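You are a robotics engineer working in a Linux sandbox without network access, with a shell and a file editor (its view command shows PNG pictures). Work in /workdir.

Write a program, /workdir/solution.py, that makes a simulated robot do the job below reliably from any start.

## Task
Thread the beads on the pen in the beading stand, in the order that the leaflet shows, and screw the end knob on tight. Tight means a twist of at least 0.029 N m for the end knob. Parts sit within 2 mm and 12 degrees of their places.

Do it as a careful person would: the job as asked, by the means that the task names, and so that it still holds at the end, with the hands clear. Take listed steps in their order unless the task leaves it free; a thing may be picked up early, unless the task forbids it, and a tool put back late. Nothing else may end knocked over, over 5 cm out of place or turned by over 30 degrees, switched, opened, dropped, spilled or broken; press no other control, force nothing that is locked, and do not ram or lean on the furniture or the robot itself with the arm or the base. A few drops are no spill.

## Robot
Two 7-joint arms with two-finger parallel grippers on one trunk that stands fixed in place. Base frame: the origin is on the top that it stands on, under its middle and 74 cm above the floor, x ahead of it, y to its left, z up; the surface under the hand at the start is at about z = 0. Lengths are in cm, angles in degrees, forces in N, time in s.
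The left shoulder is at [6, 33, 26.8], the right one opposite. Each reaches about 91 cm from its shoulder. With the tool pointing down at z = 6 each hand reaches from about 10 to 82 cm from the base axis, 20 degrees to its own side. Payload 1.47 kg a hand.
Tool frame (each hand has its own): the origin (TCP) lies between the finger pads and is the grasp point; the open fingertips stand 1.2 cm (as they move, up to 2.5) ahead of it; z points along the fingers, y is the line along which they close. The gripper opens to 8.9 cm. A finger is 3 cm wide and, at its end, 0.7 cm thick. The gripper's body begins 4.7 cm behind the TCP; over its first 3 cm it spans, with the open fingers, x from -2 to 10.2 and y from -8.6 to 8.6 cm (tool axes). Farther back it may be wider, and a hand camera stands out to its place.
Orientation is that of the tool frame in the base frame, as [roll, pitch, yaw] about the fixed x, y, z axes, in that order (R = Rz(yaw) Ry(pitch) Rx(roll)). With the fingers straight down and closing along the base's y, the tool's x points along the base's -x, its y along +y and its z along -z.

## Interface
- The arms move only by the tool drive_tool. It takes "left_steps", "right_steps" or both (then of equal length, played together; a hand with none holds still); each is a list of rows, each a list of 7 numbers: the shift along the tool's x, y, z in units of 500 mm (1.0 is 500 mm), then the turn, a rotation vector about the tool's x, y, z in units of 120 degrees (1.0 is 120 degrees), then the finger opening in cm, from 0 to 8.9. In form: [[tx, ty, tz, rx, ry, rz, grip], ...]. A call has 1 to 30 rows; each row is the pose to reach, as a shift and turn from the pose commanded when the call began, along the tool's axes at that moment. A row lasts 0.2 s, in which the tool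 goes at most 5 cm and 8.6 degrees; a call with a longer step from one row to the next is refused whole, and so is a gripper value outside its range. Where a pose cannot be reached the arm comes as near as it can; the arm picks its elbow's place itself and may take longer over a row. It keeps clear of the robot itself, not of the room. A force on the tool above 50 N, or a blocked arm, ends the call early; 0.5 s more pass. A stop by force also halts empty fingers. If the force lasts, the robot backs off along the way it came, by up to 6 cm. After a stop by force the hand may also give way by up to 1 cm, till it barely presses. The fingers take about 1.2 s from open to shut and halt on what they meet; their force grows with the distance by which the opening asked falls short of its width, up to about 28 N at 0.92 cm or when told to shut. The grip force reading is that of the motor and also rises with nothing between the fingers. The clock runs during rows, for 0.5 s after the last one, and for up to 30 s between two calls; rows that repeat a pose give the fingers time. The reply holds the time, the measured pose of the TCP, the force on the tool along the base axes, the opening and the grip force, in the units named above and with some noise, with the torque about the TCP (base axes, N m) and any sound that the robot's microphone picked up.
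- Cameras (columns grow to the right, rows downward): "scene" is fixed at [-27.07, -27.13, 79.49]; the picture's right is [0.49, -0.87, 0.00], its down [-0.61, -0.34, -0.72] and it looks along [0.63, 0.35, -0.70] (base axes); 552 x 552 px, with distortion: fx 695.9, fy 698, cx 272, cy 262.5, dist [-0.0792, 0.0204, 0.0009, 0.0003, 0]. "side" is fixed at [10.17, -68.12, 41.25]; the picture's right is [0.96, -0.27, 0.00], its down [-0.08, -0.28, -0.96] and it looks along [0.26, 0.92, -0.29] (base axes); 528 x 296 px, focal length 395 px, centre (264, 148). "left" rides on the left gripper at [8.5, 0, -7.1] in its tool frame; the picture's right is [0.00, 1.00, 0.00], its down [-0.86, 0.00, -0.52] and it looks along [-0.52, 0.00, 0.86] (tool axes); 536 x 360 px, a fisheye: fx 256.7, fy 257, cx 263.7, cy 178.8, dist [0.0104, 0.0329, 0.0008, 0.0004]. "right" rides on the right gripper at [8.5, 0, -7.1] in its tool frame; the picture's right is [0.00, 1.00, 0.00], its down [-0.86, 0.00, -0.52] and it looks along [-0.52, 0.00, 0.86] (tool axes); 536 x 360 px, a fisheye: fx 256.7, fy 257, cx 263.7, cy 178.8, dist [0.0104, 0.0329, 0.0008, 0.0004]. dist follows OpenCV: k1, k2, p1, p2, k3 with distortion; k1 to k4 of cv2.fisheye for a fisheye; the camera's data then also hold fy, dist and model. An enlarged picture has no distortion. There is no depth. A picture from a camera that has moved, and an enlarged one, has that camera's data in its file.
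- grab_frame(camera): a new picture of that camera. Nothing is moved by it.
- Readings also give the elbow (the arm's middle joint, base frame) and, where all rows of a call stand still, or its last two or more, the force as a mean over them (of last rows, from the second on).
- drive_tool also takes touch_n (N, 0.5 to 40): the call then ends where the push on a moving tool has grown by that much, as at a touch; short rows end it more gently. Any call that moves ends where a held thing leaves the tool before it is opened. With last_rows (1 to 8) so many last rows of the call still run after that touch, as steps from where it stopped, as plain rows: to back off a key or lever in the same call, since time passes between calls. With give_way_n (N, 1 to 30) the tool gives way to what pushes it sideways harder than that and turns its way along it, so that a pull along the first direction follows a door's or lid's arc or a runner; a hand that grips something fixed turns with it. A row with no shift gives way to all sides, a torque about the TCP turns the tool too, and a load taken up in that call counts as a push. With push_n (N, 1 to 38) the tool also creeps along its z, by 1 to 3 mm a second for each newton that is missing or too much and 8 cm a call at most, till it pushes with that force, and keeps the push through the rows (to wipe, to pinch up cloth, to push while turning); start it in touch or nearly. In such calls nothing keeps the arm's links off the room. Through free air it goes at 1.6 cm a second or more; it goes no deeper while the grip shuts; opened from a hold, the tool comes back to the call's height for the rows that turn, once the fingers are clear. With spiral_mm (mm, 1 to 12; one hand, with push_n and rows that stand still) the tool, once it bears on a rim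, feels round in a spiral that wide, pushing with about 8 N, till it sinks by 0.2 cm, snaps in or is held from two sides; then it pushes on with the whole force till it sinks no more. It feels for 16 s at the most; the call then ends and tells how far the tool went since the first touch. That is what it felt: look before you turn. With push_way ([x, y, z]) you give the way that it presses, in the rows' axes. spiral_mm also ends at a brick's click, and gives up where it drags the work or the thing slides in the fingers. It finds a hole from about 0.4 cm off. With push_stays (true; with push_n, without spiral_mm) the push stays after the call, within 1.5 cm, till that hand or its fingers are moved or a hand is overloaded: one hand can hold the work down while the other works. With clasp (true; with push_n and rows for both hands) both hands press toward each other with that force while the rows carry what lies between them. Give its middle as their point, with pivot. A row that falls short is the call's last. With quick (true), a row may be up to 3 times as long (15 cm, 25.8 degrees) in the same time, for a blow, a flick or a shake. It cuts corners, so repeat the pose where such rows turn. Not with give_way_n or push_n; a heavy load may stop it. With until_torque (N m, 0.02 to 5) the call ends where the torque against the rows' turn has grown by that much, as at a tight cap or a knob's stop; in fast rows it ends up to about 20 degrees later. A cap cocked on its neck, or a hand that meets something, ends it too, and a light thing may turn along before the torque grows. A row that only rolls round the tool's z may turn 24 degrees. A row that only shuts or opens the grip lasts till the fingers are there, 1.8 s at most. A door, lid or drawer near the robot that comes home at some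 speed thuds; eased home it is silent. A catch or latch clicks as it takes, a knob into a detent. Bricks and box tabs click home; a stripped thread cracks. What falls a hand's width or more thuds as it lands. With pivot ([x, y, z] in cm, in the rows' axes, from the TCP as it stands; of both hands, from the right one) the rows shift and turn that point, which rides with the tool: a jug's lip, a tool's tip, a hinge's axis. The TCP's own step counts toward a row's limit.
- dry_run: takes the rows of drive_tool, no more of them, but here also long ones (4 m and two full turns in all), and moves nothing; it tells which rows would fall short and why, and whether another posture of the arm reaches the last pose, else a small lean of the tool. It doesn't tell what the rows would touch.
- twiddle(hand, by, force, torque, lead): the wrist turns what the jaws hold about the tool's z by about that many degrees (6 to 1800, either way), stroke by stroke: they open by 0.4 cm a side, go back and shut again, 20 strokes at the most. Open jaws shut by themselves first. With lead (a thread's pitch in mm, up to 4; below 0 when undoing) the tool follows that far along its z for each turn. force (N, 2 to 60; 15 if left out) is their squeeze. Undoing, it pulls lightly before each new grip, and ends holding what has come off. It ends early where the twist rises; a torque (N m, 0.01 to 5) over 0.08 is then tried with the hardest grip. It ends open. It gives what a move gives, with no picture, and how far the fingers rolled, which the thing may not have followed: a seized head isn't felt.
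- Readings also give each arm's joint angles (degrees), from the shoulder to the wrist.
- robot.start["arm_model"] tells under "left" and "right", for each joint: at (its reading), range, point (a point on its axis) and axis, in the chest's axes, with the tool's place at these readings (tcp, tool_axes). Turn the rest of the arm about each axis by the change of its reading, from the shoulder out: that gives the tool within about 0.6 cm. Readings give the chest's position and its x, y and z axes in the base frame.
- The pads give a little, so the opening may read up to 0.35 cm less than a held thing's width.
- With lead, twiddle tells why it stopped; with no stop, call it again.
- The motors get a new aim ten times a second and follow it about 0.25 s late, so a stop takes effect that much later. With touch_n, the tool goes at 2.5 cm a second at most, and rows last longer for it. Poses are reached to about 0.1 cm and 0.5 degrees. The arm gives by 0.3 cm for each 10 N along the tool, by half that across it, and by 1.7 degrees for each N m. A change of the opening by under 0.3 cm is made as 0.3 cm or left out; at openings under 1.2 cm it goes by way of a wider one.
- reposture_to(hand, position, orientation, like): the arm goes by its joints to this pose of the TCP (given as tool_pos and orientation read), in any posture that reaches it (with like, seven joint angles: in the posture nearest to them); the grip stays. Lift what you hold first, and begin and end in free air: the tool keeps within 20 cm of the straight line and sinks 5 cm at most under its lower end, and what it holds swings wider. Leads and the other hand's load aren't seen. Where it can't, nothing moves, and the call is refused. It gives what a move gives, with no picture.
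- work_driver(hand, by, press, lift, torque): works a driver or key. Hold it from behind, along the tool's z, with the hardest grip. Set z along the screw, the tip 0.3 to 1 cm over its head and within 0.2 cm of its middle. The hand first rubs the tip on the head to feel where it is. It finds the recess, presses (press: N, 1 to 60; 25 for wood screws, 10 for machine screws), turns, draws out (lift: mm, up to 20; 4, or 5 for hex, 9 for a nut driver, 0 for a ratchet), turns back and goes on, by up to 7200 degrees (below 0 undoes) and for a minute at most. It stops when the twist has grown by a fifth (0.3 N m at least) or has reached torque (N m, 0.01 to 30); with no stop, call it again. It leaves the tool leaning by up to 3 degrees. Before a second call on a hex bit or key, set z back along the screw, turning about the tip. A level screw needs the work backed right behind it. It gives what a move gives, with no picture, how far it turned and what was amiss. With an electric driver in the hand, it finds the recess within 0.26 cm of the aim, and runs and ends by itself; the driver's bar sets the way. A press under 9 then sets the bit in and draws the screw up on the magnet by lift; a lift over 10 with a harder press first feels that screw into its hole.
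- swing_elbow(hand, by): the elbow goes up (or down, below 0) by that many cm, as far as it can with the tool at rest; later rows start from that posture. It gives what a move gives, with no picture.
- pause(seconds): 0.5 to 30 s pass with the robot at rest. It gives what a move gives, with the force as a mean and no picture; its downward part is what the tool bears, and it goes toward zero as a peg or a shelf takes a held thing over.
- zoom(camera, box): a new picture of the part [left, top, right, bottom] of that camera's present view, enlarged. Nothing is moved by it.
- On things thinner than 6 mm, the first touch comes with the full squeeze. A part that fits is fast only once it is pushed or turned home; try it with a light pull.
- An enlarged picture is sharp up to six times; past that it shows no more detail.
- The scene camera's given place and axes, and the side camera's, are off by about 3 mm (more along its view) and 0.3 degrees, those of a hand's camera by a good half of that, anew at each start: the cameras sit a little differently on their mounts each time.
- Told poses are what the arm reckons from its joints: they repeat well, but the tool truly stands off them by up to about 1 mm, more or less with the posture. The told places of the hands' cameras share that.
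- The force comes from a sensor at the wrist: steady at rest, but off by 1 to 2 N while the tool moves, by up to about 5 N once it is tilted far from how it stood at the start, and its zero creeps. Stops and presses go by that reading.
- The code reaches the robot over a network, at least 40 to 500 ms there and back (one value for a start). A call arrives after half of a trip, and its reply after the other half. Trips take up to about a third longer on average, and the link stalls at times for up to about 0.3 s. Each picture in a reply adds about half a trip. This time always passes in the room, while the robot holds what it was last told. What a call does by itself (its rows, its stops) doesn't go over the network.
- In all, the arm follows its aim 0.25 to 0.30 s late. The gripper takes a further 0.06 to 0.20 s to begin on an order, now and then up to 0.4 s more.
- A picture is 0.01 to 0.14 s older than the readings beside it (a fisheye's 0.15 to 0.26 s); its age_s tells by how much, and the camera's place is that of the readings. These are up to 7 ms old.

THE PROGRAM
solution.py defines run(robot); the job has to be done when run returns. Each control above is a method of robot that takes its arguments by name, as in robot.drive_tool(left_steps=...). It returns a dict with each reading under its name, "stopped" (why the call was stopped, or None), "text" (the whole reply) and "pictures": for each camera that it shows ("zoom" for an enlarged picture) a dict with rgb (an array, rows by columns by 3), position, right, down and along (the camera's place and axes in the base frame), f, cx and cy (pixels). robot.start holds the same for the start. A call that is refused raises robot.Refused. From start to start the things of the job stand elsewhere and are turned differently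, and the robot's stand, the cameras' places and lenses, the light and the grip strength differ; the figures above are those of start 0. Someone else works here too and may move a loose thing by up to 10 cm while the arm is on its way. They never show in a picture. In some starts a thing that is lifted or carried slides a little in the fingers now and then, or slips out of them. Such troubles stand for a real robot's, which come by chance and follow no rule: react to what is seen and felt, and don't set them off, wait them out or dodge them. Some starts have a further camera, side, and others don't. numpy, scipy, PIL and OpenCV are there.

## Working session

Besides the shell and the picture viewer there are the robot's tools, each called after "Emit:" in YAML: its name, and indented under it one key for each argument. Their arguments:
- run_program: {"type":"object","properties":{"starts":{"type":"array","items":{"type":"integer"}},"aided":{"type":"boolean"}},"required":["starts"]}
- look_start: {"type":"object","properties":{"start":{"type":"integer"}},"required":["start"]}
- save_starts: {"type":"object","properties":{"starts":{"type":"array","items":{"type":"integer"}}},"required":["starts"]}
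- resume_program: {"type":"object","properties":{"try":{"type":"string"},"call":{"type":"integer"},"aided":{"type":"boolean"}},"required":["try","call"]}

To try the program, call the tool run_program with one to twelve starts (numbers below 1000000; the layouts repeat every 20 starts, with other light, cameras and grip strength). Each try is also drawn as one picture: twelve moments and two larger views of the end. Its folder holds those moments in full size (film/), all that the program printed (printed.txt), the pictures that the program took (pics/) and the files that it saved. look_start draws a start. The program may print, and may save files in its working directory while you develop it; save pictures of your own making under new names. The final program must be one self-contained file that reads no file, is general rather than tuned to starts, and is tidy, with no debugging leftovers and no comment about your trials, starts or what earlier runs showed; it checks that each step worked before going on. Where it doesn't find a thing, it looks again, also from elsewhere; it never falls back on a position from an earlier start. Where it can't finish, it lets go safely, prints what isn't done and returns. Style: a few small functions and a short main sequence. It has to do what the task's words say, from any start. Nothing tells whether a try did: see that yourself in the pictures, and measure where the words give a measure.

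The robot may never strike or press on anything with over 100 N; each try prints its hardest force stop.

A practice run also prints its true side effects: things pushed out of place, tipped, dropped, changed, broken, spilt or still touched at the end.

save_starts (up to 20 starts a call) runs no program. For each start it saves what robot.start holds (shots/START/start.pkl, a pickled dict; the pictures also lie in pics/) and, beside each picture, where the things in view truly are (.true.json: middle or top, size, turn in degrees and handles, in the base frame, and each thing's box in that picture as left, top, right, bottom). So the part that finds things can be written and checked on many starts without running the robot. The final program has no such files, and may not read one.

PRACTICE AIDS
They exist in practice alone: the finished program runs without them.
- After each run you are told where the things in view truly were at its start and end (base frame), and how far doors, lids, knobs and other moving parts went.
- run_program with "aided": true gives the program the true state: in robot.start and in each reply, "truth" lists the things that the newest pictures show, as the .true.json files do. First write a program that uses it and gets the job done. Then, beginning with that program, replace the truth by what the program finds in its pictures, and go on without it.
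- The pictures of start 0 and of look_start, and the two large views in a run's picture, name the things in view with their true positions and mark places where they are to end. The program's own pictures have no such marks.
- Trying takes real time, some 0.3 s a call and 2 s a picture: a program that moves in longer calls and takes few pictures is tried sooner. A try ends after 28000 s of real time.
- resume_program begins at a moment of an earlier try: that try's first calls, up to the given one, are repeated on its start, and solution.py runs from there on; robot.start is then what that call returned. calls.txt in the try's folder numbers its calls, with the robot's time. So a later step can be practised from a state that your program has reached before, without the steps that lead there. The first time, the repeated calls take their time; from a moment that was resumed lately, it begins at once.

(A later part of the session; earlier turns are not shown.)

```bash
cd /workdir && cat sol.py
```

```text
"""Threads the beads on the pen in the leaflet's order and screws the end knob on tight.

Lengths are in cm and angles in degrees, in the base frame. The tool points down, and its yaw is the
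direction in which the hand camera stands out from it.
"""
from collections import namedtuple

import cv2
import numpy as np
from numpy.linalg import norm
from scipy.optimize import linear_sum_assignment
from scipy.spatial.transform import Rotation

X, Y, Z = np.eye(3)

Shape = namedtuple("Shape", "width height profile")
Part = namedtuple("Part", "name shape hue saturation")
Outline = namedtuple("Outline", "name z length width radius back yaws")
Sighting = namedtuple("Sighting", "score yaw place")


def mirrored(*half):
    return tuple((radius, sign * z) for radius, z in half for sign in (1, -1))


# The kit. A profile lists (radius, height over the middle) of a body that is round about z.
DISC = Shape(1.46, 0.75, mirrored((0.74, 0.14), (0.73, 0.265), (0.675, 0.34)))
SPACER = Shape(1.16, 0.5, mirrored((0.585, 0.115), (0.575, 0.19), (0.545, 0.235)))
BALL = Shape(2.0, 1.78, mirrored((0.985, 0.12), (0.968, 0.38), (0.864, 0.62), (0.697, 0.8), (0.493, 0.88)))
CAP = Shape(1.28, 1.4, ((0.606, -0.7), (0.61, 0.18), (0.59, 0.4), (0.477, 0.58), (0.14, 0.7)))
BARREL = Shape(1.1, 1.3, mirrored((0.545, 0.45), (0.47, 0.63)))
ROD = Shape(0.24, 1.2, ((0.117, -1.2), (0.117, -0.1), (0.04, 0)))
BEADS = [Part("green disc", DISC, 133, 0.5), Part("blue disc", DISC, -137, 0.5),
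         Part("purple disc", DISC, -98, 0.43), Part("red disc", DISC, -2, 0.55),
         Part("pink ball", BALL, -22, 0.4)] + 4 * [Part("gold spacer", SPACER, 38, 0.5)]
KNOB, SPARE = Part("end knob", CAP, 0, 0), Part("white or black barrel", BARREL, 0, 0)
BOARD = Outline("bead board", 0.4, 13, 5, 0, np.inf, range(0, 180, 3))
STAND = Outline("beading stand", 0.8, 0, 0, 4.6, np.inf, range(1))
LEAFLET = Outline("leaflet", 0, 21, 1.5, 0, 1, range(-135, -44, 3))
PEGS = [(along, across) for along in np.linspace(-10.5, 10.5, 6) for across in (-2.3, 2.3)]
PEG_TOP, COLLAR_TOP, ROD_TIP = 2.2, 9.35, 17.0

# The robot. Fixtures are (x, y, radius); the footprint is the hand's outline in the tool's x and y.
FINGERTIPS, TRAVEL = 2.5, 24
FIXTURES = [(2, 0, 7), (6, 33, 8), (6, -33, 8)]
FOOTPRINT = np.array([(10.2, 2.5), (10.2, -2.5), (6, 0), (0, 8), (0, -8), (0, 4), (0, -4), (-3, 0)])
VIEWS = [(12, 8, 41, 0), (8, -2, 40, -30), (7, 14, 42, 25), (18, 6, 45, 0)]
WORK_AREA = (23, -3)
TIGHT = 0.04


class Unfinished(Exception):
    """A step of the job could not be done."""


def heading(yaw):
    return np.array([np.cos(np.radians(yaw)), np.sin(np.radians(yaw)), 0])


def bearing(way):
    return np.degrees(np.arctan2(way[1], way[0]))


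def wrap(angle):
    return (angle + 180) % 360 - 180


def level(place, z):
    return np.array([place[0], place[1], z])


def pointing(yaw, pitch):
    return Rotation.from_euler("xyz", [180, pitch, yaw], degrees=True)


# ---------------------------------------------------------------- pictures

def project(picture, points):
    """Pixels of points in a fisheye picture or an enlarged one."""
    axes = np.array([picture["right"], picture["down"], picture["along"]])
    seen = (points - picture["position"]) @ axes.T
    if picture.get("model") == "fisheye":
        off_axis = np.hypot(seen[..., 0], seen[..., 1]) + 1e-9
        angle = np.arctan2(off_axis, seen[..., 2])
        scale = angle * np.polyval([*picture["dist"][::-1], 1], angle ** 2) / off_axis
    else:
        scale = 1 / np.maximum(seen[..., 2], 1e-3)
    focal = picture["f"], picture.get("fy", picture["f"])
    return (seen[..., :2] * scale[..., None] * focal + (picture["cx"], picture["cy"])).astype(np.float32)


def flatten(picture, centre, half, scale, across=X, up=Y):
    """A square of a plane as seen from straight on, at scale pixels per cm, and the pixels' places."""
    steps = np.arange(-half * scale, half * scale + 1) / scale
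    points = centre + steps[:, None, None] * across + steps[:, None] * up
    image = cv2.remap(picture["rgb"], project(picture, points), None, cv2.INTER_LINEAR)
    return image.astype(np.float32), points


def colour(rgb):
    """Hue and saturation as the angle and length of a complex number."""
    return rgb @ np.exp(2j * np.pi * np.arange(3) / 3) / (rgb.max(-1) + 1e-3)


def colour_error(picture, centre, part):
    """How far the colour at centre, taken against the grey around it, is from the part's."""
    spot = np.median(flatten(picture, centre, 0.5, 12)[0], (0, 1))
    around = np.median(flatten(picture, level(centre, BOARD.z), 2, 12)[0], (0, 1))
    return abs(colour(spot / (around + 1)) - part.saturation * np.exp(1j * np.radians(part.hue)))


def silhouette(picture, centre, shape):
    """Evenly spread points on the shape's outline as the camera sees it, and their normals there."""
    circle = np.array([heading(angle) for angle in range(0, 360, 3)])
    surface = np.vstack([radius * circle + z * Z for radius, z in shape.profile])
    pixels = project(picture, centre + surface)
    hull = cv2.convexHull(pixels, returnPoints=False)[:, 0]
    hull = np.r_[hull, hull[0]]
    length = np.r_[0, np.cumsum(norm(np.diff(pixels[hull], axis=0), axis=1))]
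    even = np.linspace(0, length[-1], 90, endpoint=False)
    points = np.array([np.interp(even, length, axis) for axis in surface[hull].T]).T
    pixels = project(picture, centre + points)
    tangents = np.roll(pixels, 1, 0) - np.roll(pixels, -1, 0)
    return points, tangents[:, ::-1] * (1, -1) / (norm(tangents, axis=1, keepdims=True) + 1e-6)


def edge_scores(picture, centres, shape, blur):
    """For each centre, how well edges in the picture follow the shape's outline (1 at best)."""
    image = cv2.GaussianBlur(picture["rgb"].astype(np.float32), (0, 0), blur)
    points, normals = silhouette(picture, centres.mean(0), shape)
    pixels = project(picture, centres[:, None] + points)
    gx, gy = (cv2.remap(np.gradient(image, axis=axis), pixels, None, cv2.INTER_LINEAR) for axis in (1, 0))
    nx, ny = normals.T[:, :, None].astype(np.float32)
    across, along = norm(gx * nx + gy * ny, axis=2), norm(gx * ny - gy * nx, axis=2)
    return ((across - along) / (across + along + 0.025 * image.mean())).mean(1)


def fit_shape(pictures, shape, guess, reach):
    """The score and the place of the shape's best fit within reach (x, y, z) of a guess."""
    centre = guess
    for step, blur in ((0.06, 2.5), (0.02, 1.5), (0.008, 1.2)):
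        axes = [np.arange(-int(r / step), int(r / step) + 1) * step for r in reach]
        centres = centre + np.stack(np.meshgrid(*axes), -1).reshape(-1, 3)
        scores = np.mean([edge_scores(picture, centres, shape, blur) for picture in pictures], 0)
        centre, reach = centres[scores.argmax()], np.minimum(reach, 3 * step)
    return scores.max(), centre


def match_outline(picture, outline, beyond=3, centre=WORK_AREA, half=45, scale=3):
    """Where, beyond that x, the outline best parts a thing from the green table around it."""
    image, points = flatten(picture, level(centre, outline.z), half, scale)
    seen = image.any(2) & (points[..., 0] > beyond)
    green = cv2.GaussianBlur(np.log(image + 8) @ np.float32([-0.5, 1, -0.5]), (0, 0), 0.7)
    green -= np.percentile(green[seen], 70)
    table = np.float32(np.interp(green, [-0.36, -0.24, -0.11, -0.03], [0, -0.5, -0.5, 0.5]) * seen)
    size = int((outline.length + outline.radius + 2) * scale)
    steps = np.arange(-size, size + 1) / scale
    sightings = []
    for yaw in outline.yaws:
        cos, sin, _ = heading(yaw)
        u, v = steps[:, None] * cos + steps * sin, steps * cos - steps[:, None] * sin
        box = np.maximum(abs(u) - outline.length, abs(v) - outline.width)
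        outside = np.hypot(u, v) - outline.radius if outline.radius else box
        kernel = np.clip(outside * scale, -1, 1) * (abs(outside) * scale < 4) * (v < outline.back)
        kernel /= np.where(kernel > 0, kernel[kernel > 0].sum(), -kernel[kernel < 0].sum())
        scores = cv2.filter2D(table, -1, np.float32(kernel), borderType=cv2.BORDER_CONSTANT)
        best = np.unravel_index(scores.argmax(), scores.shape)
        sightings.append(Sighting(scores[best], yaw, points[best]))
    return max(sightings, key=lambda sighting: sighting.score)


def icon_colours(picture, leaflet, scale=6):
    """Colours of the part icons in the leaflet's steps 2 to 10, which stand in rows of five."""
    across, back = heading(leaflet.yaw), heading(leaflet.yaw + 90)
    up = 0.5 * back + 0.866 * Z
    image, _ = flatten(picture, leaflet.place - 1.5 * back + 22 * up, 30, scale, across, up)
    image = cv2.GaussianBlur(image, (0, 0), 0.25 * scale)
    paper = cv2.morphologyEx(image, cv2.MORPH_CLOSE, np.ones((4 * scale + 1,) * 2))
    colours = colour(image / (paper + 1))
    strength = np.float32(abs(colours) * (image / (paper + 1)).max(2))
    steps = np.arange(1, len(BEADS) + 1)
    grid = np.int32(scale * (30 + np.c_[7.97 * (steps % 5) - 12.8, 4.5 - 8.85 * (steps // 5)]))
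    shifts = np.mgrid[-7 * scale:7 * scale, -2 * scale:2 * scale].reshape(2, -1).T
    nearby = cv2.dilate(strength, np.ones((scale + 1,) * 2))
    grid += max(shifts, key=lambda shift: np.log(nearby[tuple((grid + shift).T)] + 0.02).sum())
    cells = [np.s_[u - scale:u + scale, v - scale:v + scale] for u, v in grid]
    return np.array([colours[cell].flat[strength[cell].argmax()] for cell in cells])


# ---------------------------------------------------------------- the arm

class Arm:
    def __init__(self, robot, hand):
        self.robot, self.hand, self.reading = robot, hand, robot.start
        self.side = 1 if hand == "left" else -1
        self.shoulder = np.array([6, 33 * self.side, 0])
        self.yaw, self.grip, self.camera_error = 180, 8.9, np.zeros(3)
        self.mount = self.frame(), self.place, self.turn

    def read(self, name):
        return np.array(self.reading[f"{self.hand}_{name}"])

    @property
    def place(self):
        return self.read("tool_pos")

    @property
    def turn(self):
        return Rotation.from_euler("xyz", self.read("orientation"), degrees=True)

    @property
    def pose(self):
        _, pitch, yaw = self.read("orientation")
        return np.r_[self.place, self.yaw + wrap(yaw - self.yaw), pitch]

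    def rows(self, poses):
        back = self.turn.inv()
        return [[*back.apply(pose[:3] - self.place) / 50,
                 *(back * pointing(*pose[3:])).as_rotvec(degrees=True) / 120, self.grip] for pose in poses]

    def steps(self, rows):
        return {f"{self.hand}_steps": np.array(rows, float).tolist()}

    def drive(self, rows, **guard):
        self.reading = self.robot.drive_tool(**self.steps(rows), **guard)

    @staticmethod
    def line(start, goal, shift, turn):
        count = int(max(norm((goal - start)[:3]) / shift, norm((goal - start)[3:]) / turn)) + 1
        return list(np.linspace(start, goal, count + 1)[1:])

    def reaches(self, *goals):
        """Whether the tool can go through these poses (x, y, z, yaw, pitch)."""
        poses = [self.pose]
        for goal in goals:
            poses += self.line(poses[-1], np.array(goal), 30, 60)
        return "every row is in reach" in self.robot.dry_run(**self.steps(self.rows(poses[1:])))["text"]

    def move(self, place, yaw=None, pitch=0, step=4, **guard):
        """Goes straight to a pose and tells whether the tool got there."""
        goal = np.r_[place, self.yaw if yaw is None else yaw, pitch]
        for _ in range(4):
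            poses = self.line(self.pose, goal, step, 6)
            self.drive(self.rows((poses + [goal])[:29]), **guard)
            self.yaw = poses[:29][-1][3]
            if len(poses) <= 29 or self.reading["stopped"]:
                break
        return norm(self.pose[:3] - place) < 0.3 and abs(self.pose[3] - goal[3]) < 3

    def rise(self, z=TRAVEL):
        for _ in range(3):
            if self.place[2] > z - 0.3 or self.move(level(self.place, z)):
                return
        raise Unfinished("the hand could not be raised")

    def reposture(self, place, yaw, like):
        self.reading = self.robot.reposture_to(hand=self.hand, position=place, orientation=[180, 0, yaw], like=like)
        self.yaw = yaw

    def park(self):
        self.rise(42)
        self.reposture([25, 58 * self.side, 44], 0, [30, -50, -40, 104, -32, 114, -13])

    def get_ready(self):
        """Takes a posture that leaves the wrist room to turn both ways over the work."""
        self.rise(42)
        place = [30, 8 * self.side, 42]
        swing = float(-self.side * bearing(place - self.shoulder))
        self.reposture(place, 0, [swing, -30, 0, 110, 0, 90, swing])

        self.grip = opening
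        self.drive([[0, 0, 0, 0, 0, 0, opening]])

    def holds(self, shape):
        return abs(self.read("opening") - shape.width) < 0.13

    def twist(self):
        """The mean torque about the vertical at rest."""
        torques = []
        for _ in range(5):
            self.reading = self.robot.pause(seconds=0.5)
            torques.append(self.read("wrist_torque")[2])
        return np.mean(torques)

    def corrected(self, picture):
        return {**picture, "position": picture["position"] - self.turn.apply(self.camera_error)}

    def frame(self):
        return self.corrected(self.robot.grab_frame(camera=self.hand)["pictures"][self.hand])

    def zoom(self, point, half):
        """An enlarged picture that reaches half pixels of the hand's camera to each side of a point."""
        picture, place, turn = self.mount
        pixel = project(picture, place + (turn * self.turn.inv()).apply(point - self.place))
        u, v = np.clip(pixel, half, np.array(picture["rgb"].shape[1::-1]) - half - 1).astype(int).tolist()
        reply = self.robot.zoom(camera=self.hand, box=[u - half, v - half, u + half, v + half])
        return self.corrected(reply["pictures"]["zoom"])


# ---------------------------------------------------------------- finding things

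def survey(arm, scene, attempt=0):
    """Finds the board, the stand and the leaflet anew; each attempt begins at another viewpoint."""
    missing = [BOARD, STAND, LEAFLET]
    arm.rise()
    for *offset, yaw in np.roll(VIEWS, -attempt, 0):
        arm.move(level(scene[BOARD].place if BOARD in scene else WORK_AREA, 0) + offset, yaw)
        picture = arm.frame()
        for outline in list(missing):
            if outline is LEAFLET and BOARD in missing:
                continue
            sighting = match_outline(picture, outline, scene[BOARD].place[0] + 5 if outline is LEAFLET else 3)
            if sighting.score > (0.35 if outline is LEAFLET else 0.55):
                scene[outline] = sighting
                missing.remove(outline)
        if not missing:
            return
    raise Unfinished(f"the {missing[0].name} was not found")


def read_leaflet(arm, scene):
    """The beads in the order of the leaflet's steps."""
    for attempt, yaw in enumerate((-150, -165, -135, -120)):
        survey(arm, scene, attempt)
        middle = scene[LEAFLET].place + 9 * heading(scene[LEAFLET].yaw + 90) + 20 * Z
        view = level(middle + 24 * heading(yaw), 41)
        if not (arm.reaches([*view, yaw, 30]) and arm.move(view, yaw, 30)):
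            continue
        icons = icon_colours(arm.zoom(middle, 165), scene[LEAFLET])
        errors = abs(wrap(np.angle(icons, deg=True)[:, None] - [bead.hue for bead in BEADS]))
        steps, beads = linear_sum_assignment(errors ** 2)
        if errors[steps, beads].max() < 25 and abs(icons).min() > 0.12:
            return [BEADS[bead] for bead in beads]
    raise Unfinished("the leaflet could not be read")


def peg_places(board):
    return [board.place + u * heading(board.yaw) + v * heading(board.yaw + 90) for u, v in PEGS]


def choose_arm(left, right, scene):
    """The arm that keeps farther from its own base in this work; the other one is parked."""
    left_room = norm(scene[STAND].place - left.shoulder)
    if left_room > min(norm(peg - right.shoulder) for peg in peg_places(scene[BOARD])):
        return left
    left.move(left.place)
    left.park()
    right.get_ready()
    return right


def clearance(place, yaw, scene):
    """The least room, up to 4 cm, between the hand at this pose and the things that stand around."""
    points = place + FOOTPRINT @ [heading(yaw), heading(yaw + 90)]
    posts = FIXTURES + ([(*scene[STAND].place[:2], 2.5)] if place[2] < ROD_TIP - 5 else [])
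    room = [norm(points[:, :2] - (x, y), axis=1).min() - radius for x, y, radius in posts]
    before_leaflet = (scene[LEAFLET].place - points) @ heading(scene[LEAFLET].yaw + 90)
    return min(*room, before_leaflet.min() + 0.5 * place[2], 4)


def hover(arm, place, scene, shun=None):
    """Goes over a place at a yaw that lets the hand go straight down to it and up again."""
    outward = bearing(place - arm.shoulder)
    yaws = [outward + turn for turn in range(-105, 106, 15) if shun is None or abs(outward + turn - shun) > 70]
    for yaw in sorted(yaws, key=lambda yaw: abs(yaw - outward) / 100 - clearance(place, yaw, scene)):
        heights = TRAVEL, place[2], place[2] + 2, place[2] + 5, TRAVEL
        if arm.reaches(*[[*level(place, z), yaw, 0] for z in heights]) and arm.move(level(place, TRAVEL), yaw):
            return True
    return False


def find_tip(arm, scene, shun=None):
    """Goes over the pen and finds the tip of its rod in two pictures taken side by side."""
    for attempt in range(len(VIEWS)):
        guess = level(scene[STAND].place, ROD_TIP)
        if hover(arm, level(guess, 13), scene, shun):
            pictures = []
            for side in (-3, 3):
                arm.move(level(guess, TRAVEL) + side * heading(arm.yaw + 90))
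                pictures.append(arm.zoom(guess - Z, 45))
            score, tip = fit_shape(pictures, ROD, guess, (1, 1, 0.5))
            if score > 0.35:
                return tip
        survey(arm, scene, attempt)
    raise Unfinished("the pen's rod was not found")


def calibrate(arm, scene):
    """Learns how the hand's camera is off its told place, by sighting the rod's tip at two yaws."""
    for _ in range(3):
        first, first_turn = find_tip(arm, scene), arm.turn.as_matrix()
        second, second_turn = find_tip(arm, scene, arm.yaw), arm.turn.as_matrix()
        sideways = np.linalg.solve((first_turn - second_turn)[:2, :2], (first - second)[:2])
        error = np.r_[sideways, ROD_TIP - (first[2] + second[2]) / 2]
        if norm(error) < 0.8:
            arm.camera_error += error
            return
    raise Unfinished("the pen does not stand still")


def likeness(picture, part, peg, reach):
    """How much the thing on a peg looks like the part: by shape and colour, by shape alone, and its place."""
    score, centre = fit_shape([picture], part.shape, level(peg, PEG_TOP + part.shape.height / 2), (reach, reach, 0))
    return score - 2 * max(colour_error(picture, centre, part), 0.13), score, centre


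def likely_places(arm, part, scene):
    """The places on the board that look most like the part."""
    _, yaw, place = scene[BOARD]
    picture = arm.zoom(place, 90)
    board = match_outline(picture, BOARD._replace(yaws=np.arange(yaw - 3, yaw + 3.1, 0.5)), 0, place, 17, 8)
    fits = sorted((likeness(picture, part, peg, 0.25) for peg in peg_places(board)), key=lambda fit: -fit[0])
    return [centre for _, _, centre in fits[:3]]


def inspect(arm, part, guess):
    """The exact place of the part as seen from near by, or None if something else lies there."""
    picture = arm.zoom(guess, 45)
    fits = {other: likeness(picture, other, guess, 0.5) for other in {*BEADS, KNOB, SPARE}}
    _, score, centre = fits[part]
    return centre if score > 0.22 and max(fits, key=lambda other: fits[other][0]) == part else None


# ---------------------------------------------------------------- the job

def grasp_point(part, centre):
    """The TCP's place for a grasp: the fingertips clear the board, and leave the knob's foot free."""
    return level(centre, PEG_TOP + FINGERTIPS + (0.15 if part is KNOB else -0.7))


def pick(arm, part, scene):
    """Takes the part off its peg and returns how far it lies under the TCP."""
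    arm.set_grip(part.shape.width + 1.4)
    for attempt in range(len(VIEWS)):
        survey(arm, scene, attempt)
        for guess in likely_places(arm, part, scene):
            if hover(arm, grasp_point(part, guess), scene) and arm.move(level(guess, 9), touch_n=8):
                centre = inspect(arm, part, guess)
                if centre is not None and arm.move(level(centre, 7)) and arm.move(
                        grasp_point(part, centre), step=0.5, touch_n=4):
                    arm.set_grip(0)
                    if arm.holds(part.shape):
                        depth = arm.place[2] - centre[2]
                        arm.move(arm.place + 2 * Z, step=0.5)
                        arm.rise()
                        return depth
                    arm.set_grip(part.shape.width + 1.4)
            arm.rise()
    raise Unfinished(f"the {part.name} could not be picked up")


def set_on_rod(arm, part, depth, floor, scene):
    """Lowers the held part on the rod by feel, with the TCP down to floor at most; returns the rod's tip."""
    tip = find_tip(arm, scene)
    arm.move(level(tip, 22))
    picture, held = arm.zoom(arm.place - depth * Z, 40), arm.place
    offset = fit_shape([picture], part.shape, held - depth * Z, (0.7, 0.7, 0.7))[1] - held
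    for nudge in [0 * X] + [radius * heading(arm.yaw + turn) for radius in (0.15, 0.3) for turn in (0, 180, 90, 270)]:
        if not arm.holds(part.shape):
            return None
        contact = tip - offset + part.shape.height / 2 * Z + nudge
        arm.move(contact + 0.7 * Z, touch_n=4)
        arm.move(level(contact, min(floor, contact[2] - 0.8)), step=0.3, touch_n=2)
        if arm.place[2] < contact[2] - (0.25 if part is KNOB else 0.5):
            return tip
        middle = level(held + offset, held[2] + ROD_TIP + part.shape.height / 2 - arm.place[2])
        offset = fit_shape([picture], part.shape, middle, (0.7, 0.7, 0))[1] - held
        arm.move(arm.place + Z)
    raise Unfinished(f"the {part.name} did not go on the rod")


def thread(arm, bead, top, scene):
    """Threads a bead on the stack whose top is at that height, and checks that it lies there."""
    for _ in range(3):
        depth = pick(arm, bead, scene)
        tip = set_on_rod(arm, bead, depth, max(ROD_TIP - 3.8, top + FINGERTIPS + 0.1), scene)
        arm.set_grip(3.2)
        arm.rise(ROD_TIP + 4)
        if tip is not None:
            middle = level(tip, top + bead.shape.height / 2)
            if fit_shape([arm.zoom(middle, 45)], bead.shape, middle, (0.4, 0.4, 0.15))[0] > 0.3:
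                return
    raise Unfinished(f"the {bead.name} is not on the rod")


def free_yaws(arm, place, scene):
    """The highest and the lowest yaw to which the hand can turn at this place."""
    ends = []
    for step in (15, -15):
        yaw = arm.yaw
        while (abs(yaw - arm.yaw) < 90 and clearance(place, yaw + step, scene) > 0
               and arm.reaches([*place, yaw + step + np.sign(step) * 8, 0])):
            yaw += step
        ends.append(yaw)
    return ends


def screw_down(arm, tip, scene):
    """Turns the knob on the rod clockwise, stroke by stroke, and tells whether it became tight."""
    place = level(tip, ROD_TIP + 2.2)
    arm.set_grip(2.4)
    arm.move(place)
    high, low = free_yaws(arm, place, scene)
    turned = 0
    while turned < 3000 and high > low:
        arm.move(place, high)
        arm.set_grip(0)
        if not arm.holds(KNOB.shape):
            return False
        arm.drive([[0, 0, 0, 0, 0, turn / 120, 0] for turn in np.arange(10, high - low + 1, 10)], until_torque=TIGHT)
        arm.yaw = (high + low) / 2
        turned += max(high - arm.pose[3], 30)
        twist = arm.twist() if arm.reading["stopped"] else None
        arm.set_grip(2.4)
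        if twist is not None and twist - arm.twist() >= TIGHT:
            return True
    return False


def fasten(arm, scene):
    """Screws the end knob on tight."""
    for _ in range(3):
        tip = set_on_rod(arm, KNOB, pick(arm, KNOB, scene), np.inf, scene)
        if tip is not None and screw_down(arm, tip, scene):
            return
    raise Unfinished("the end knob is not tight")


def run(robot):
    arm, right = Arm(robot, "left"), Arm(robot, "right")
    scene, undone = {}, BEADS + [KNOB]
    try:
        right.park()
        arm.get_ready()
        undone = read_leaflet(arm, scene) + [KNOB]
        arm = choose_arm(arm, right, scene)
        arm.set_grip(3.2)
        calibrate(arm, scene)
        top = COLLAR_TOP
        while undone[0] is not KNOB:
            thread(arm, undone[0], top, scene)
            top += undone.pop(0).shape.height
        fasten(arm, scene)
        print("The beads are threaded and the end knob is tight.")
    except (Unfinished, robot.Refused) as reason:
        print(f"Stopped: {reason}. Not done: {', '.join(part.name for part in undone)}.")
    arm.set_grip(3.2)
    arm.move(level(arm.place, 32))
```

```bash
cd /workdir && cat dev.py && ls && ls runs | tail -20
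```

```text
"""Dev harness: runs sol.py with logging and picture saving."""
import sys,os,pickle,time,traceback,inspect,importlib
sys.path.insert(0,'/workdir')
import numpy as np, cv2
np.set_printoptions(suppress=True,precision=2,linewidth=250)
def instrument(S,robot):
    f=open('log.txt','w'); os.makedirs('z',exist_ok=True); st=dict(n=0,calls=0,truth=None,t0=time.time(),known={})
    def log(*a): print(*a,file=f,flush=True)
    def fmt(x):
        if isinstance(x,S['Part']): return x.name
        if isinstance(x,S['Outline']): return x.name
        if isinstance(x,S['Shape']): return [k for k,v in S.items() if v is x and k.isupper()][0]
        if isinstance(x,(float,np.floating)): return f'{x:.3f}'
        if isinstance(x,np.ndarray): return str(x) if x.size<13 else '..'
        if isinstance(x,dict) or isinstance(x,S['Arm']): return ''
        if isinstance(x,(list,tuple)): return '('+' '.join(fmt(y) for y in x)+')'
        return str(x)
    class Proxy:
        Refused=robot.Refused; start=robot.start
        def __getattr__(s,name):
            def call(**kw):
                try: r=getattr(robot,name)(**kw)
                except robot.Refused as e: log('REFUSED',name,e); raise
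                st['calls']+=1
                if r.get('truth'): st['truth']=r['truth']
                if name=='dry_run':
                    if 'every row' not in r['text']: log('      dry',r['text'][:160].replace('\n',' '))
                    return r
                h=kw.get('hand') or kw.get('camera') or ('left' if 'left_steps' in kw else 'right' if 'right_steps' in kw else st.get('h','left')); st['h']=h
                if name in('drive_tool','reposture_to','pause'):
                    extra=[(k,v) for k,v in r.items() if not k.startswith(('left','right','chest')) and k not in('text','pictures','truth','time','stopped')]
                    log(f"    #{st['calls']} {name[:5]} {h[0]} t{r['time']}",r[h+'_tool_pos'],r[h+'_orientation'],'F',r[h+'_force'],'Tz',r[h+'_wrist_torque'][2],'op',r[h+'_opening'],'j',np.round(r[h+'_joint angles']).astype(int),('STOP '+r['stopped']) if r['stopped'] else '',('SOUND '+str(extra)) if extra else '')
                return r
            return call
    def wrap(name):
        fn=S[name]
        def w(*a,**k):
            if name in BIG: log(f'{name}>',*[fmt(x) for x in a])
            r=fn(*a,**k); 
            if name=='fit_shape' and inspect.stack()[1].function in('likeness',): return r
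            if name=='likeness' and a[3]<.3: return r
            log(f'  {name}',*[fmt(x) for x in a],'=',fmt(r)); return r
        S[name]=w
    BIG=('thread','fasten','calibrate','pick','set_on_rod','screw_down','read_leaflet')
    for n in BIG+('fit_shape','match_outline','hover','find_tip','inspect','likely_places','free_yaws','likeness','choose_arm'):
        if n in S: wrap(n)
    ic=S['icon_colours']
    def icw(*a,**k):
        r=ic(*a,**k); log('  icons',np.angle(r,deg=True).round(),abs(r)); return r
    S['icon_colours']=icw
    A=S['Arm']
    def saver(name):
        fn=getattr(A,name)
        def w(self,*a,**k):
            c=fn(self,*a,**k); st['n']+=1; tag=f"z/{st['n']:03d}_{inspect.stack()[1].function.strip('<>')}"
            pickle.dump(dict(c,args=a,p=self.place,R=self.turn.as_matrix(),truth=st['truth'],err=self.camera_error.copy(),op=self.read('opening')),open(tag+'.pkl','wb')); cv2.imwrite(tag+'.jpg',c['rgb'][:,:,::-1],[1,92]); log('    pic',tag,fmt(a)); return c
        setattr(A,name,w)
    saver('frame'); saver('zoom')
    tw=A.twist
    def tww(self): r=tw(self); log('  twist',round(r,3)); return r
    A.twist=tww
    S['print']=lambda *a:(log('PRINT',*a),print(*a))
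    return Proxy(),log,st
def load_sol(path='/workdir/sol.py'):
    S={'__name__':'sol'}; src=open(path).read(); open('sol_used.py','w').write(src); exec(compile(src,path,'exec'),S); return S
def run(robot,main=None):
    S=load_sol(); p,log,st=instrument(S,robot)
    try: (main or (lambda S,p,log,st:S['run'](p)))(S,p,log,st)
    except Exception: log('EXC',traceback.format_exc()); print('EXC',traceback.format_exc()[-400:])
    log('END calls',st['calls'],'pics',st['n'],'real',round(time.time()-st['t0']))
__pycache__
collect.py
collect2.py
dev.py
last.sh
lay.py
lib.py
mont.py
p1.py
p2.py
p3.py
p4.py
p5.py
p6.py
pics
probe.py
runs
shots
sol.py
solution.py
start0
t1.py
t2.py
t3.py
t4.py
t5.py
t6.py
tr.py
v
vis.py
011_start4
012_start4
013_start12
013_start17
013_start4
014_start24
015_start24
016_start21
016_start22
016_start25
016_start27
016_start32
016_start37
017_start4
018_start41
019_start41
020_start42
020_start44
020_start52
020_start57
```

```bash
cd /workdir && cat solution.py; cat lay.py; python lay.py; cat t5.py; cat t6.py; cat lib.py; cat mont.py
```

```text
import sys; sys.path.insert(0,'/workdir')
import importlib, dev
importlib.reload(dev)
def run(robot): dev.run(robot)
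from tr import truth
import numpy as np,pickle
for i in range(20):
    T=truth(i); f=lambda n:[t for t in T if t['name']==n]
    pen=f('beadable pen'); lf=f('beading leaflet'); B=[t for t in T if t['name'].endswith('bead') or 'knob' in t['name']]
    s=pickle.load(open(f'shots/{i}/start.pkl','rb'))
    kb=f('end knob')
    print(i,'pen',pen[0]['centre'][:2] if pen else None,'board',np.mean([b['centre'] for b in B],0).round(1)[:2],round(B[0]['yaw']),len(B),'knob',kb[0]['centre'][:2] if kb else None,'leaf',lf[0]['centre'][:2],lf[0]['yaw'],'side' in s['pictures'], s['chest position'])
0 pen [23.0, 22.5] board [21.8 -0.1] 107 11 knob [21.0, 10.8] leaf [51.8, 26.1] -96.0 True [-0.01, 0.0, 26.8]
1 pen [18.0, 22.5] board [14.   1.9] 76 11 knob [18.8, 10.9] leaf [42.7, 11.2] -69.0 True [0.01, -0.01, 26.8]
2 pen [28.0, 27.5] board [23.4  3.4] 60 12 knob [30.7, 11.3] leaf [55.5, 20.4] -82.0 True [-0.01, 0.01, 26.82]
3 pen [28.0, 17.5] board [23.6 -5.7] 99 12 knob [24.4, 5.0] leaf [55.1, 17.2] -94.0 True [0.0, -0.01, 26.8]
4 pen [18.0, 27.5] board [17.2  5.3] 60 11 knob [24.3, 12.6] leaf [46.4, 15.6] -90.0 True [0.02, 0.01, 26.81]
5 pen [18.0, 27.5] board [23.   4.8] 76 12 knob [27.8, 14.4] leaf [42.7, 28.9] -90.0 True [0.01, 0.01, 26.8]
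6 pen [28.0, 22.5] board [30.6  0.4] 99 12 knob [31.3, 11.1] leaf [55.9, 20.3] -86.0 True [-0.0, -0.02, 26.79]
7 pen [28.0, 22.5] board [33.2 -0.8] 71 12 knob [38.7, 8.4] leaf [56.6, 17.9] -98.0 True [0.0, 0.0, 26.79]
8 pen [18.0, 12.5] board [18.7 -8. ] 120 12 knob [15.4, 2.3] leaf [44.9, 1.6] -93.0 True [-0.0, -0.0, 26.81]
9 pen [18.0, 17.5] board [19.5 -3.7] 97 12 knob [20.6, 7.0] leaf [46.3, 5.4] -97.0 True [0.01, -0.0, 26.82]
10 pen [28.0, 12.5] board [24.7 -7.8] 122 12 knob [21.0, 2.3] leaf [54.0, 15.9] -75.0 True [0.02, -0.01, 26.81]
11 pen [28.0, 17.5] board [22.9 -6.1] 92 12 knob [24.9, 4.5] leaf [54.0, 14.4] -70.0 True [-0.01, -0.0, 26.8]
12 pen [23.0, 7.5] board [ 23.2 -14.7] 80 11 knob [27.4, -5.4] leaf [47.4, -6.3] -95.0 True [0.01, 0.0, 26.8]
13 pen [23.0, 17.5] board [27.5 -3.3] 89 12 knob [30.0, 7.2] leaf [49.1, 13.5] -89.0 True [-0.01, 0.01, 26.79]
14 pen [23.0, 7.5] board [ 27.4 -12.8] 69 11 knob [33.3, -4.4] leaf [52.1, -0.2] -79.0 True [-0.0, 0.01, 26.8]
15 pen [28.0, 12.5] board [ 23.8 -10.8] 61 11 knob [30.9, -3.4] leaf [56.1, 13.2] -78.0 True [-0.02, 0.0, 26.8]
16 pen [18.0, 7.5] board [ 22.4 -12.2] 92 12 knob [24.4, -1.6] leaf [44.3, -6.6] -79.0 True [-0.0, -0.02, 26.81]
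17 pen [13.0, 17.5] board [18.1 -5.1] 75 12 knob [23.0, 4.5] leaf [42.0, 19.3] -87.0 True [-0.01, -0.01, 26.8]
18 pen [28.0, 22.5] board [31.   2.1] 70 12 knob [36.7, 11.2] leaf [56.0, 22.4] -85.0 True [0.01, 0.01, 26.79]
19 pen [18.0, 12.5] board [ 22.5 -11. ] 84 12 knob [25.9, -0.8] leaf [46.0, 2.8] -106.0 True [0.0, -0.01, 26.79]
from lib import load
import glob,time,re,sys
from sol import *
np.set_printoptions(suppress=True,precision=2,linewidth=220,sign=' ',floatmode='fixed')
SH=[DISC,SPACER,DISC,SPACER,BALL,SPACER,DISC,SPACER,DISC,CAP]
for d in sorted(glob.glob(sys.argv[1])):
    print(d)
    for i,f in enumerate(sorted(glob.glob(d+'/z/*set_on_rod.pkl'))[:10]):
        c=load(f); g=c['args'][0]; s,P=fit_shape([c],SH[i],g,(.7,.7,.7)); s2,Q=fit_shape([c],SH[i],g,(.7,.7,0))
        t=min(c['truth'],key=lambda q:norm(q['centre']-g))
        print(i,'free',c['R'].T@(P-g),f'{s:.2f}','knownz',c['R'].T@(Q-g),f'{s2:.2f}','true',c['R'].T@(t['centre']-g),t['tilt'],'err',c['err'])
from lib import load,fk
import glob,time,re,sys
from sol import *
np.set_printoptions(suppress=True,precision=2,linewidth=220,sign=' ',floatmode='fixed')
SH=[DISC,SPACER,DISC,SPACER,BALL,SPACER,DISC,SPACER,DISC,CAP]
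tops=COLLAR_TOP+np.r_[0,np.cumsum([s.height for s in SH])]
M=load('shots/0/start.pkl')['arm_model']
for d in sorted(glob.glob(sys.argv[1])):
    F=sorted(glob.glob(d+'/z/*_thread.pkl')); a=[];b=[]
    for i,f in enumerate(F):
        c=load(f); g=c['args'][0]
        a.append(fit_shape([c],SH[i],g,(.4,.4,.15))[0]); b.append(fit_shape([c],SH[i+1],level(g,tops[i+1]+SH[i+1].height/2),(.4,.4,.15))[0])
    print(d,'\n  there ',np.array(a),'\n  absent',np.array(b))
    F=sorted(glob.glob(d+'/z/*_find_tip.pkl')); a=[];b=[]
    for k in range(4,len(F)-1,2):
        cs=[load(F[k]),load(F[k+1])]; g=cs[0]['args'][0]+Z
        a.append(fit_shape(cs,ROD,g,(1,1,0))[0]); b.append(max(fit_shape(cs,ROD,g+2*heading(t),(1,1,0))[0] for t in (0,90,180,270)))
    print('  rod   ',np.array(a),'\n  absent',np.array(b))
    E=[]
    for l in open(d+'/log.txt'):
        m=re.search(r'drive (.) t.* j \[(.*?)\]',l)
        if m: q=np.array(m[2].split(),float); E.append(np.r_[fk(M['left' if m[1]=='l' else 'right'],q)[2][3],q])
    E=np.array(E); print('  elbow/joint min',E.min(0).round(),'\n  max',E.max(0).round())
import numpy as np, cv2, pickle, os
from scipy.spatial.transform import Rotation as Rot
np.set_printoptions(suppress=True,precision=2,linewidth=200)
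_f=None
def log(*a):
    global _f
    _f=_f or open('log.txt','w')
    print(*a,file=_f,flush=True)
def down(yaw, tilt=0):
    R = Rot.from_euler('xyz',[180,0,yaw],degrees=True).as_matrix()
    return R @ Rot.from_euler('y',tilt,degrees=True).as_matrix()

class Arm:
    def __init__(s, robot, hand):
        s.r=robot; s.h=hand; s.last=robot.start; s.grip=min(8.9,robot.start[hand+'_opening']); s.sync(); s.cam=None
    def sync(s): s.cp=s.p; s.cR=s.R; s.n=1
    @property
    def p(s): return np.array(s.last[s.h+'_tool_pos'])
    @property
    def R(s): return Rot.from_euler('xyz',s.last[s.h+'_orientation'],degrees=True).as_matrix()
    def rows(s,p,R,grip,step=4.0,turn=8.0,n=None):
        d=s.cR.T@(np.array(p)-s.cp); w=Rot.from_matrix(s.cR.T@R).as_rotvec(degrees=True)
        if np.linalg.norm(w)<0.01: w=w*0
        n=n or int(max(1,np.ceil(np.linalg.norm(d)/step),np.ceil(np.linalg.norm(w)/turn)))
        return [[float(x) for x in list(d*k/n/50)+list(w*k/n/120)+[grip]] for k in range(1,n+1)]
    def say(s,tag):
        log(s.h,tag,'->',s.p,s.last[s.h+'_orientation'],'F',s.last[s.h+'_force'],'T',s.last[s.h+'_wrist_torque'],'op',s.last[s.h+'_opening'],s.last[s.h+'_grasp_force'],'t',s.last['time'],s.last['stopped'] or '',[ (k,v) for k,v in s.last.items() if not k.startswith(('left','right','chest')) and k not in('text','pictures','truth','time','stopped')] or '')
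    def go(s,p=None,R=None,grip=None,step=4.0,turn=8.0,hold=0,**kw):
        R=s.cR if R is None else R; p=s.cp if p is None else np.array(p,float)
        if grip is not None: s.grip=grip
        rows=s.rows(p,R,s.grip,step,turn)
        assert len(rows)+hold<=30
        rows+= [rows[-1]]*hold
        s.last=s.r.drive_tool(**{s.h+'_steps':rows},**kw)
        if s.last['stopped'] or np.linalg.norm(s.p-p)>0.3 or Rot.from_matrix(s.R.T@R).magnitude()>0.02: s.sync()
        else:
            s.n+=1; s.cp=p+(s.p-p)*max(1/s.n,0.1); s.cR=R
        s.say(f'go {p}')
        return s.last
    def settle(s,p,tol=0.03):
        p=np.array(p,float)
        s.go(p)
        for k in range(10):
            if np.linalg.norm((s.p-p)[:2])<tol: break
            s.go(p+[0,0,0.15*((k+1)%2)])
    def grab(s):
        s.cam=s.r.grab_frame(camera=s.h)['pictures'][s.h]; return s.cam
    def nominal(s):
        c=dict(s.r.start['pictures'][s.h]) if s.h in s.r.start['pictures'] else dict(f=256.7,fy=257.,cx=263.7,cy=178.8,dist=[0.0104, 0.0329, 0.0008, 0.0004],model='fisheye')
        R=s.R
        c.update(position=s.p+R@[8.5,0,-7.05],right=R@[0,1,0],down=R@[-.856,0,-.517],along=R@[-.517,0,.856]); return c
    def zoom(s,P,w=90,tag=None):
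        return zoom_at(s.r,s.nominal(),s.h,P,w,tag,dict(p=s.p,R=s.R,op=s.last[s.h+'_opening'],hand=s.h))
_k=[0]
def zoom_at(robot,cam,name,P,w,tag=None,extra={}):
    u,v=project(cam,P)[0]
    u=np.clip(u,w/2,535-w/2); v=np.clip(v,w/2,359-w/2)
    r=robot.zoom(camera=name,box=[int(u-w/2),int(v-w/2),int(u+w/2),int(v+w/2)])
    c=dict(r['pictures']['zoom'],P=np.array(P),**extra)
    if tag:
        _k[0]+=1; os.makedirs('z',exist_ok=True); save(f'z/{_k[0]:03d}_{tag}',c); cv2.imwrite(f'z/{_k[0]:03d}_{tag}.png',c['rgb'][:,:,::-1])
    return c

def project(cam,P):
    P=np.atleast_2d(P)-np.array(cam['position'])
    q=P@np.array([cam['right'],cam['down'],cam['along']]).T
    x,y=q[:,0]/q[:,2],q[:,1]/q[:,2]
    m=cam.get('model')
    if m=='fisheye':
        k=cam['dist']; r=np.hypot(q[:,0],q[:,1])+1e-12; t=np.arctan2(r,q[:,2])
        td=t*(1+k[0]*t**2+k[1]*t**4+k[2]*t**6+k[3]*t**8)
        x,y=q[:,0]/r*td,q[:,1]/r*td
    elif m=='radial':
        k=cam['dist']; r2=x*x+y*y; g=1+k[0]*r2+k[1]*r2**2+k[4]*r2**3
        x,y=x*g+2*k[2]*x*y+k[3]*(r2+2*x*x), y*g+k[2]*(r2+2*y*y)+2*k[3]*x*y
    return np.stack([cam['cx']+cam['f']*x,cam['cy']+cam.get('fy',cam['f'])*y],1)
def save(name,obj): pickle.dump(obj,open(name+'.pkl','wb'))
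def load(name): return pickle.load(open(name,'rb'))
def fk(model,q):
    R=np.eye(3); t=np.zeros(3); pts=[]
    for a,p,ax,qi in zip(model['at'],model['point'],model['axis'],q):
        p=np.array(p); pts.append(R@p+t+[0,0,26.8])
        Ri=Rot.from_rotvec(np.array(ax)*(qi-a),degrees=True).as_matrix()
        t=R@(p-Ri@p)+t; R=R@Ri
    return R@model['tcp']+t+[0,0,26.8], R@np.array(model['tool_axes']).T, np.array(pts)
def ray(cam,uv):
    uv=np.atleast_2d(uv).astype(float); K=np.array([[cam['f'],0,cam['cx']],[0,cam.get('fy',cam['f']),cam['cy']],[0,0,1]])
    m=cam.get('model')
    if m=='fisheye': xy=cv2.fisheye.undistortPoints(uv[:,None],K,np.array(cam['dist']))[:,0]
    else: xy=cv2.undistortPoints(uv[:,None],K,np.array(cam['dist']) if m else None)[:,0]
    d=np.c_[xy,np.ones(len(xy))]@np.array([cam['right'],cam['down'],cam['along']]); return d/np.linalg.norm(d,axis=1,keepdims=True)
def at_z(cam,uv,z):
    d=ray(cam,uv); p=np.array(cam['position']); return p+d*((z-p[2])/d[:,2:])
import sys,cv2,numpy as np,os
def mont(out,files,cols=3,size=536):
    ims=[]
    for f in files:
        im=cv2.imread(f) if isinstance(f,str) else f
        s=size/max(im.shape[:2]); im=cv2.resize(im,None,fx=s,fy=s,interpolation=cv2.INTER_AREA if s<1 else cv2.INTER_CUBIC)
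        c=np.zeros((size,size,3),np.uint8); c[:im.shape[0],:im.shape[1]]=im[:size,:size]
        if isinstance(f,str): cv2.putText(c,os.path.basename(f)[:-4],(4,16),0,0.5,(0,255,255),1)
        ims.append(c)
    while len(ims)%cols: ims.append(np.zeros((size,size,3),np.uint8))
    cv2.imwrite(out,np.vstack([np.hstack(ims[i:i+cols]) for i in range(0,len(ims),cols)]))
if __name__=='__main__': mont(sys.argv[1],sys.argv[4:],int(sys.argv[2]),int(sys.argv[3]))
```

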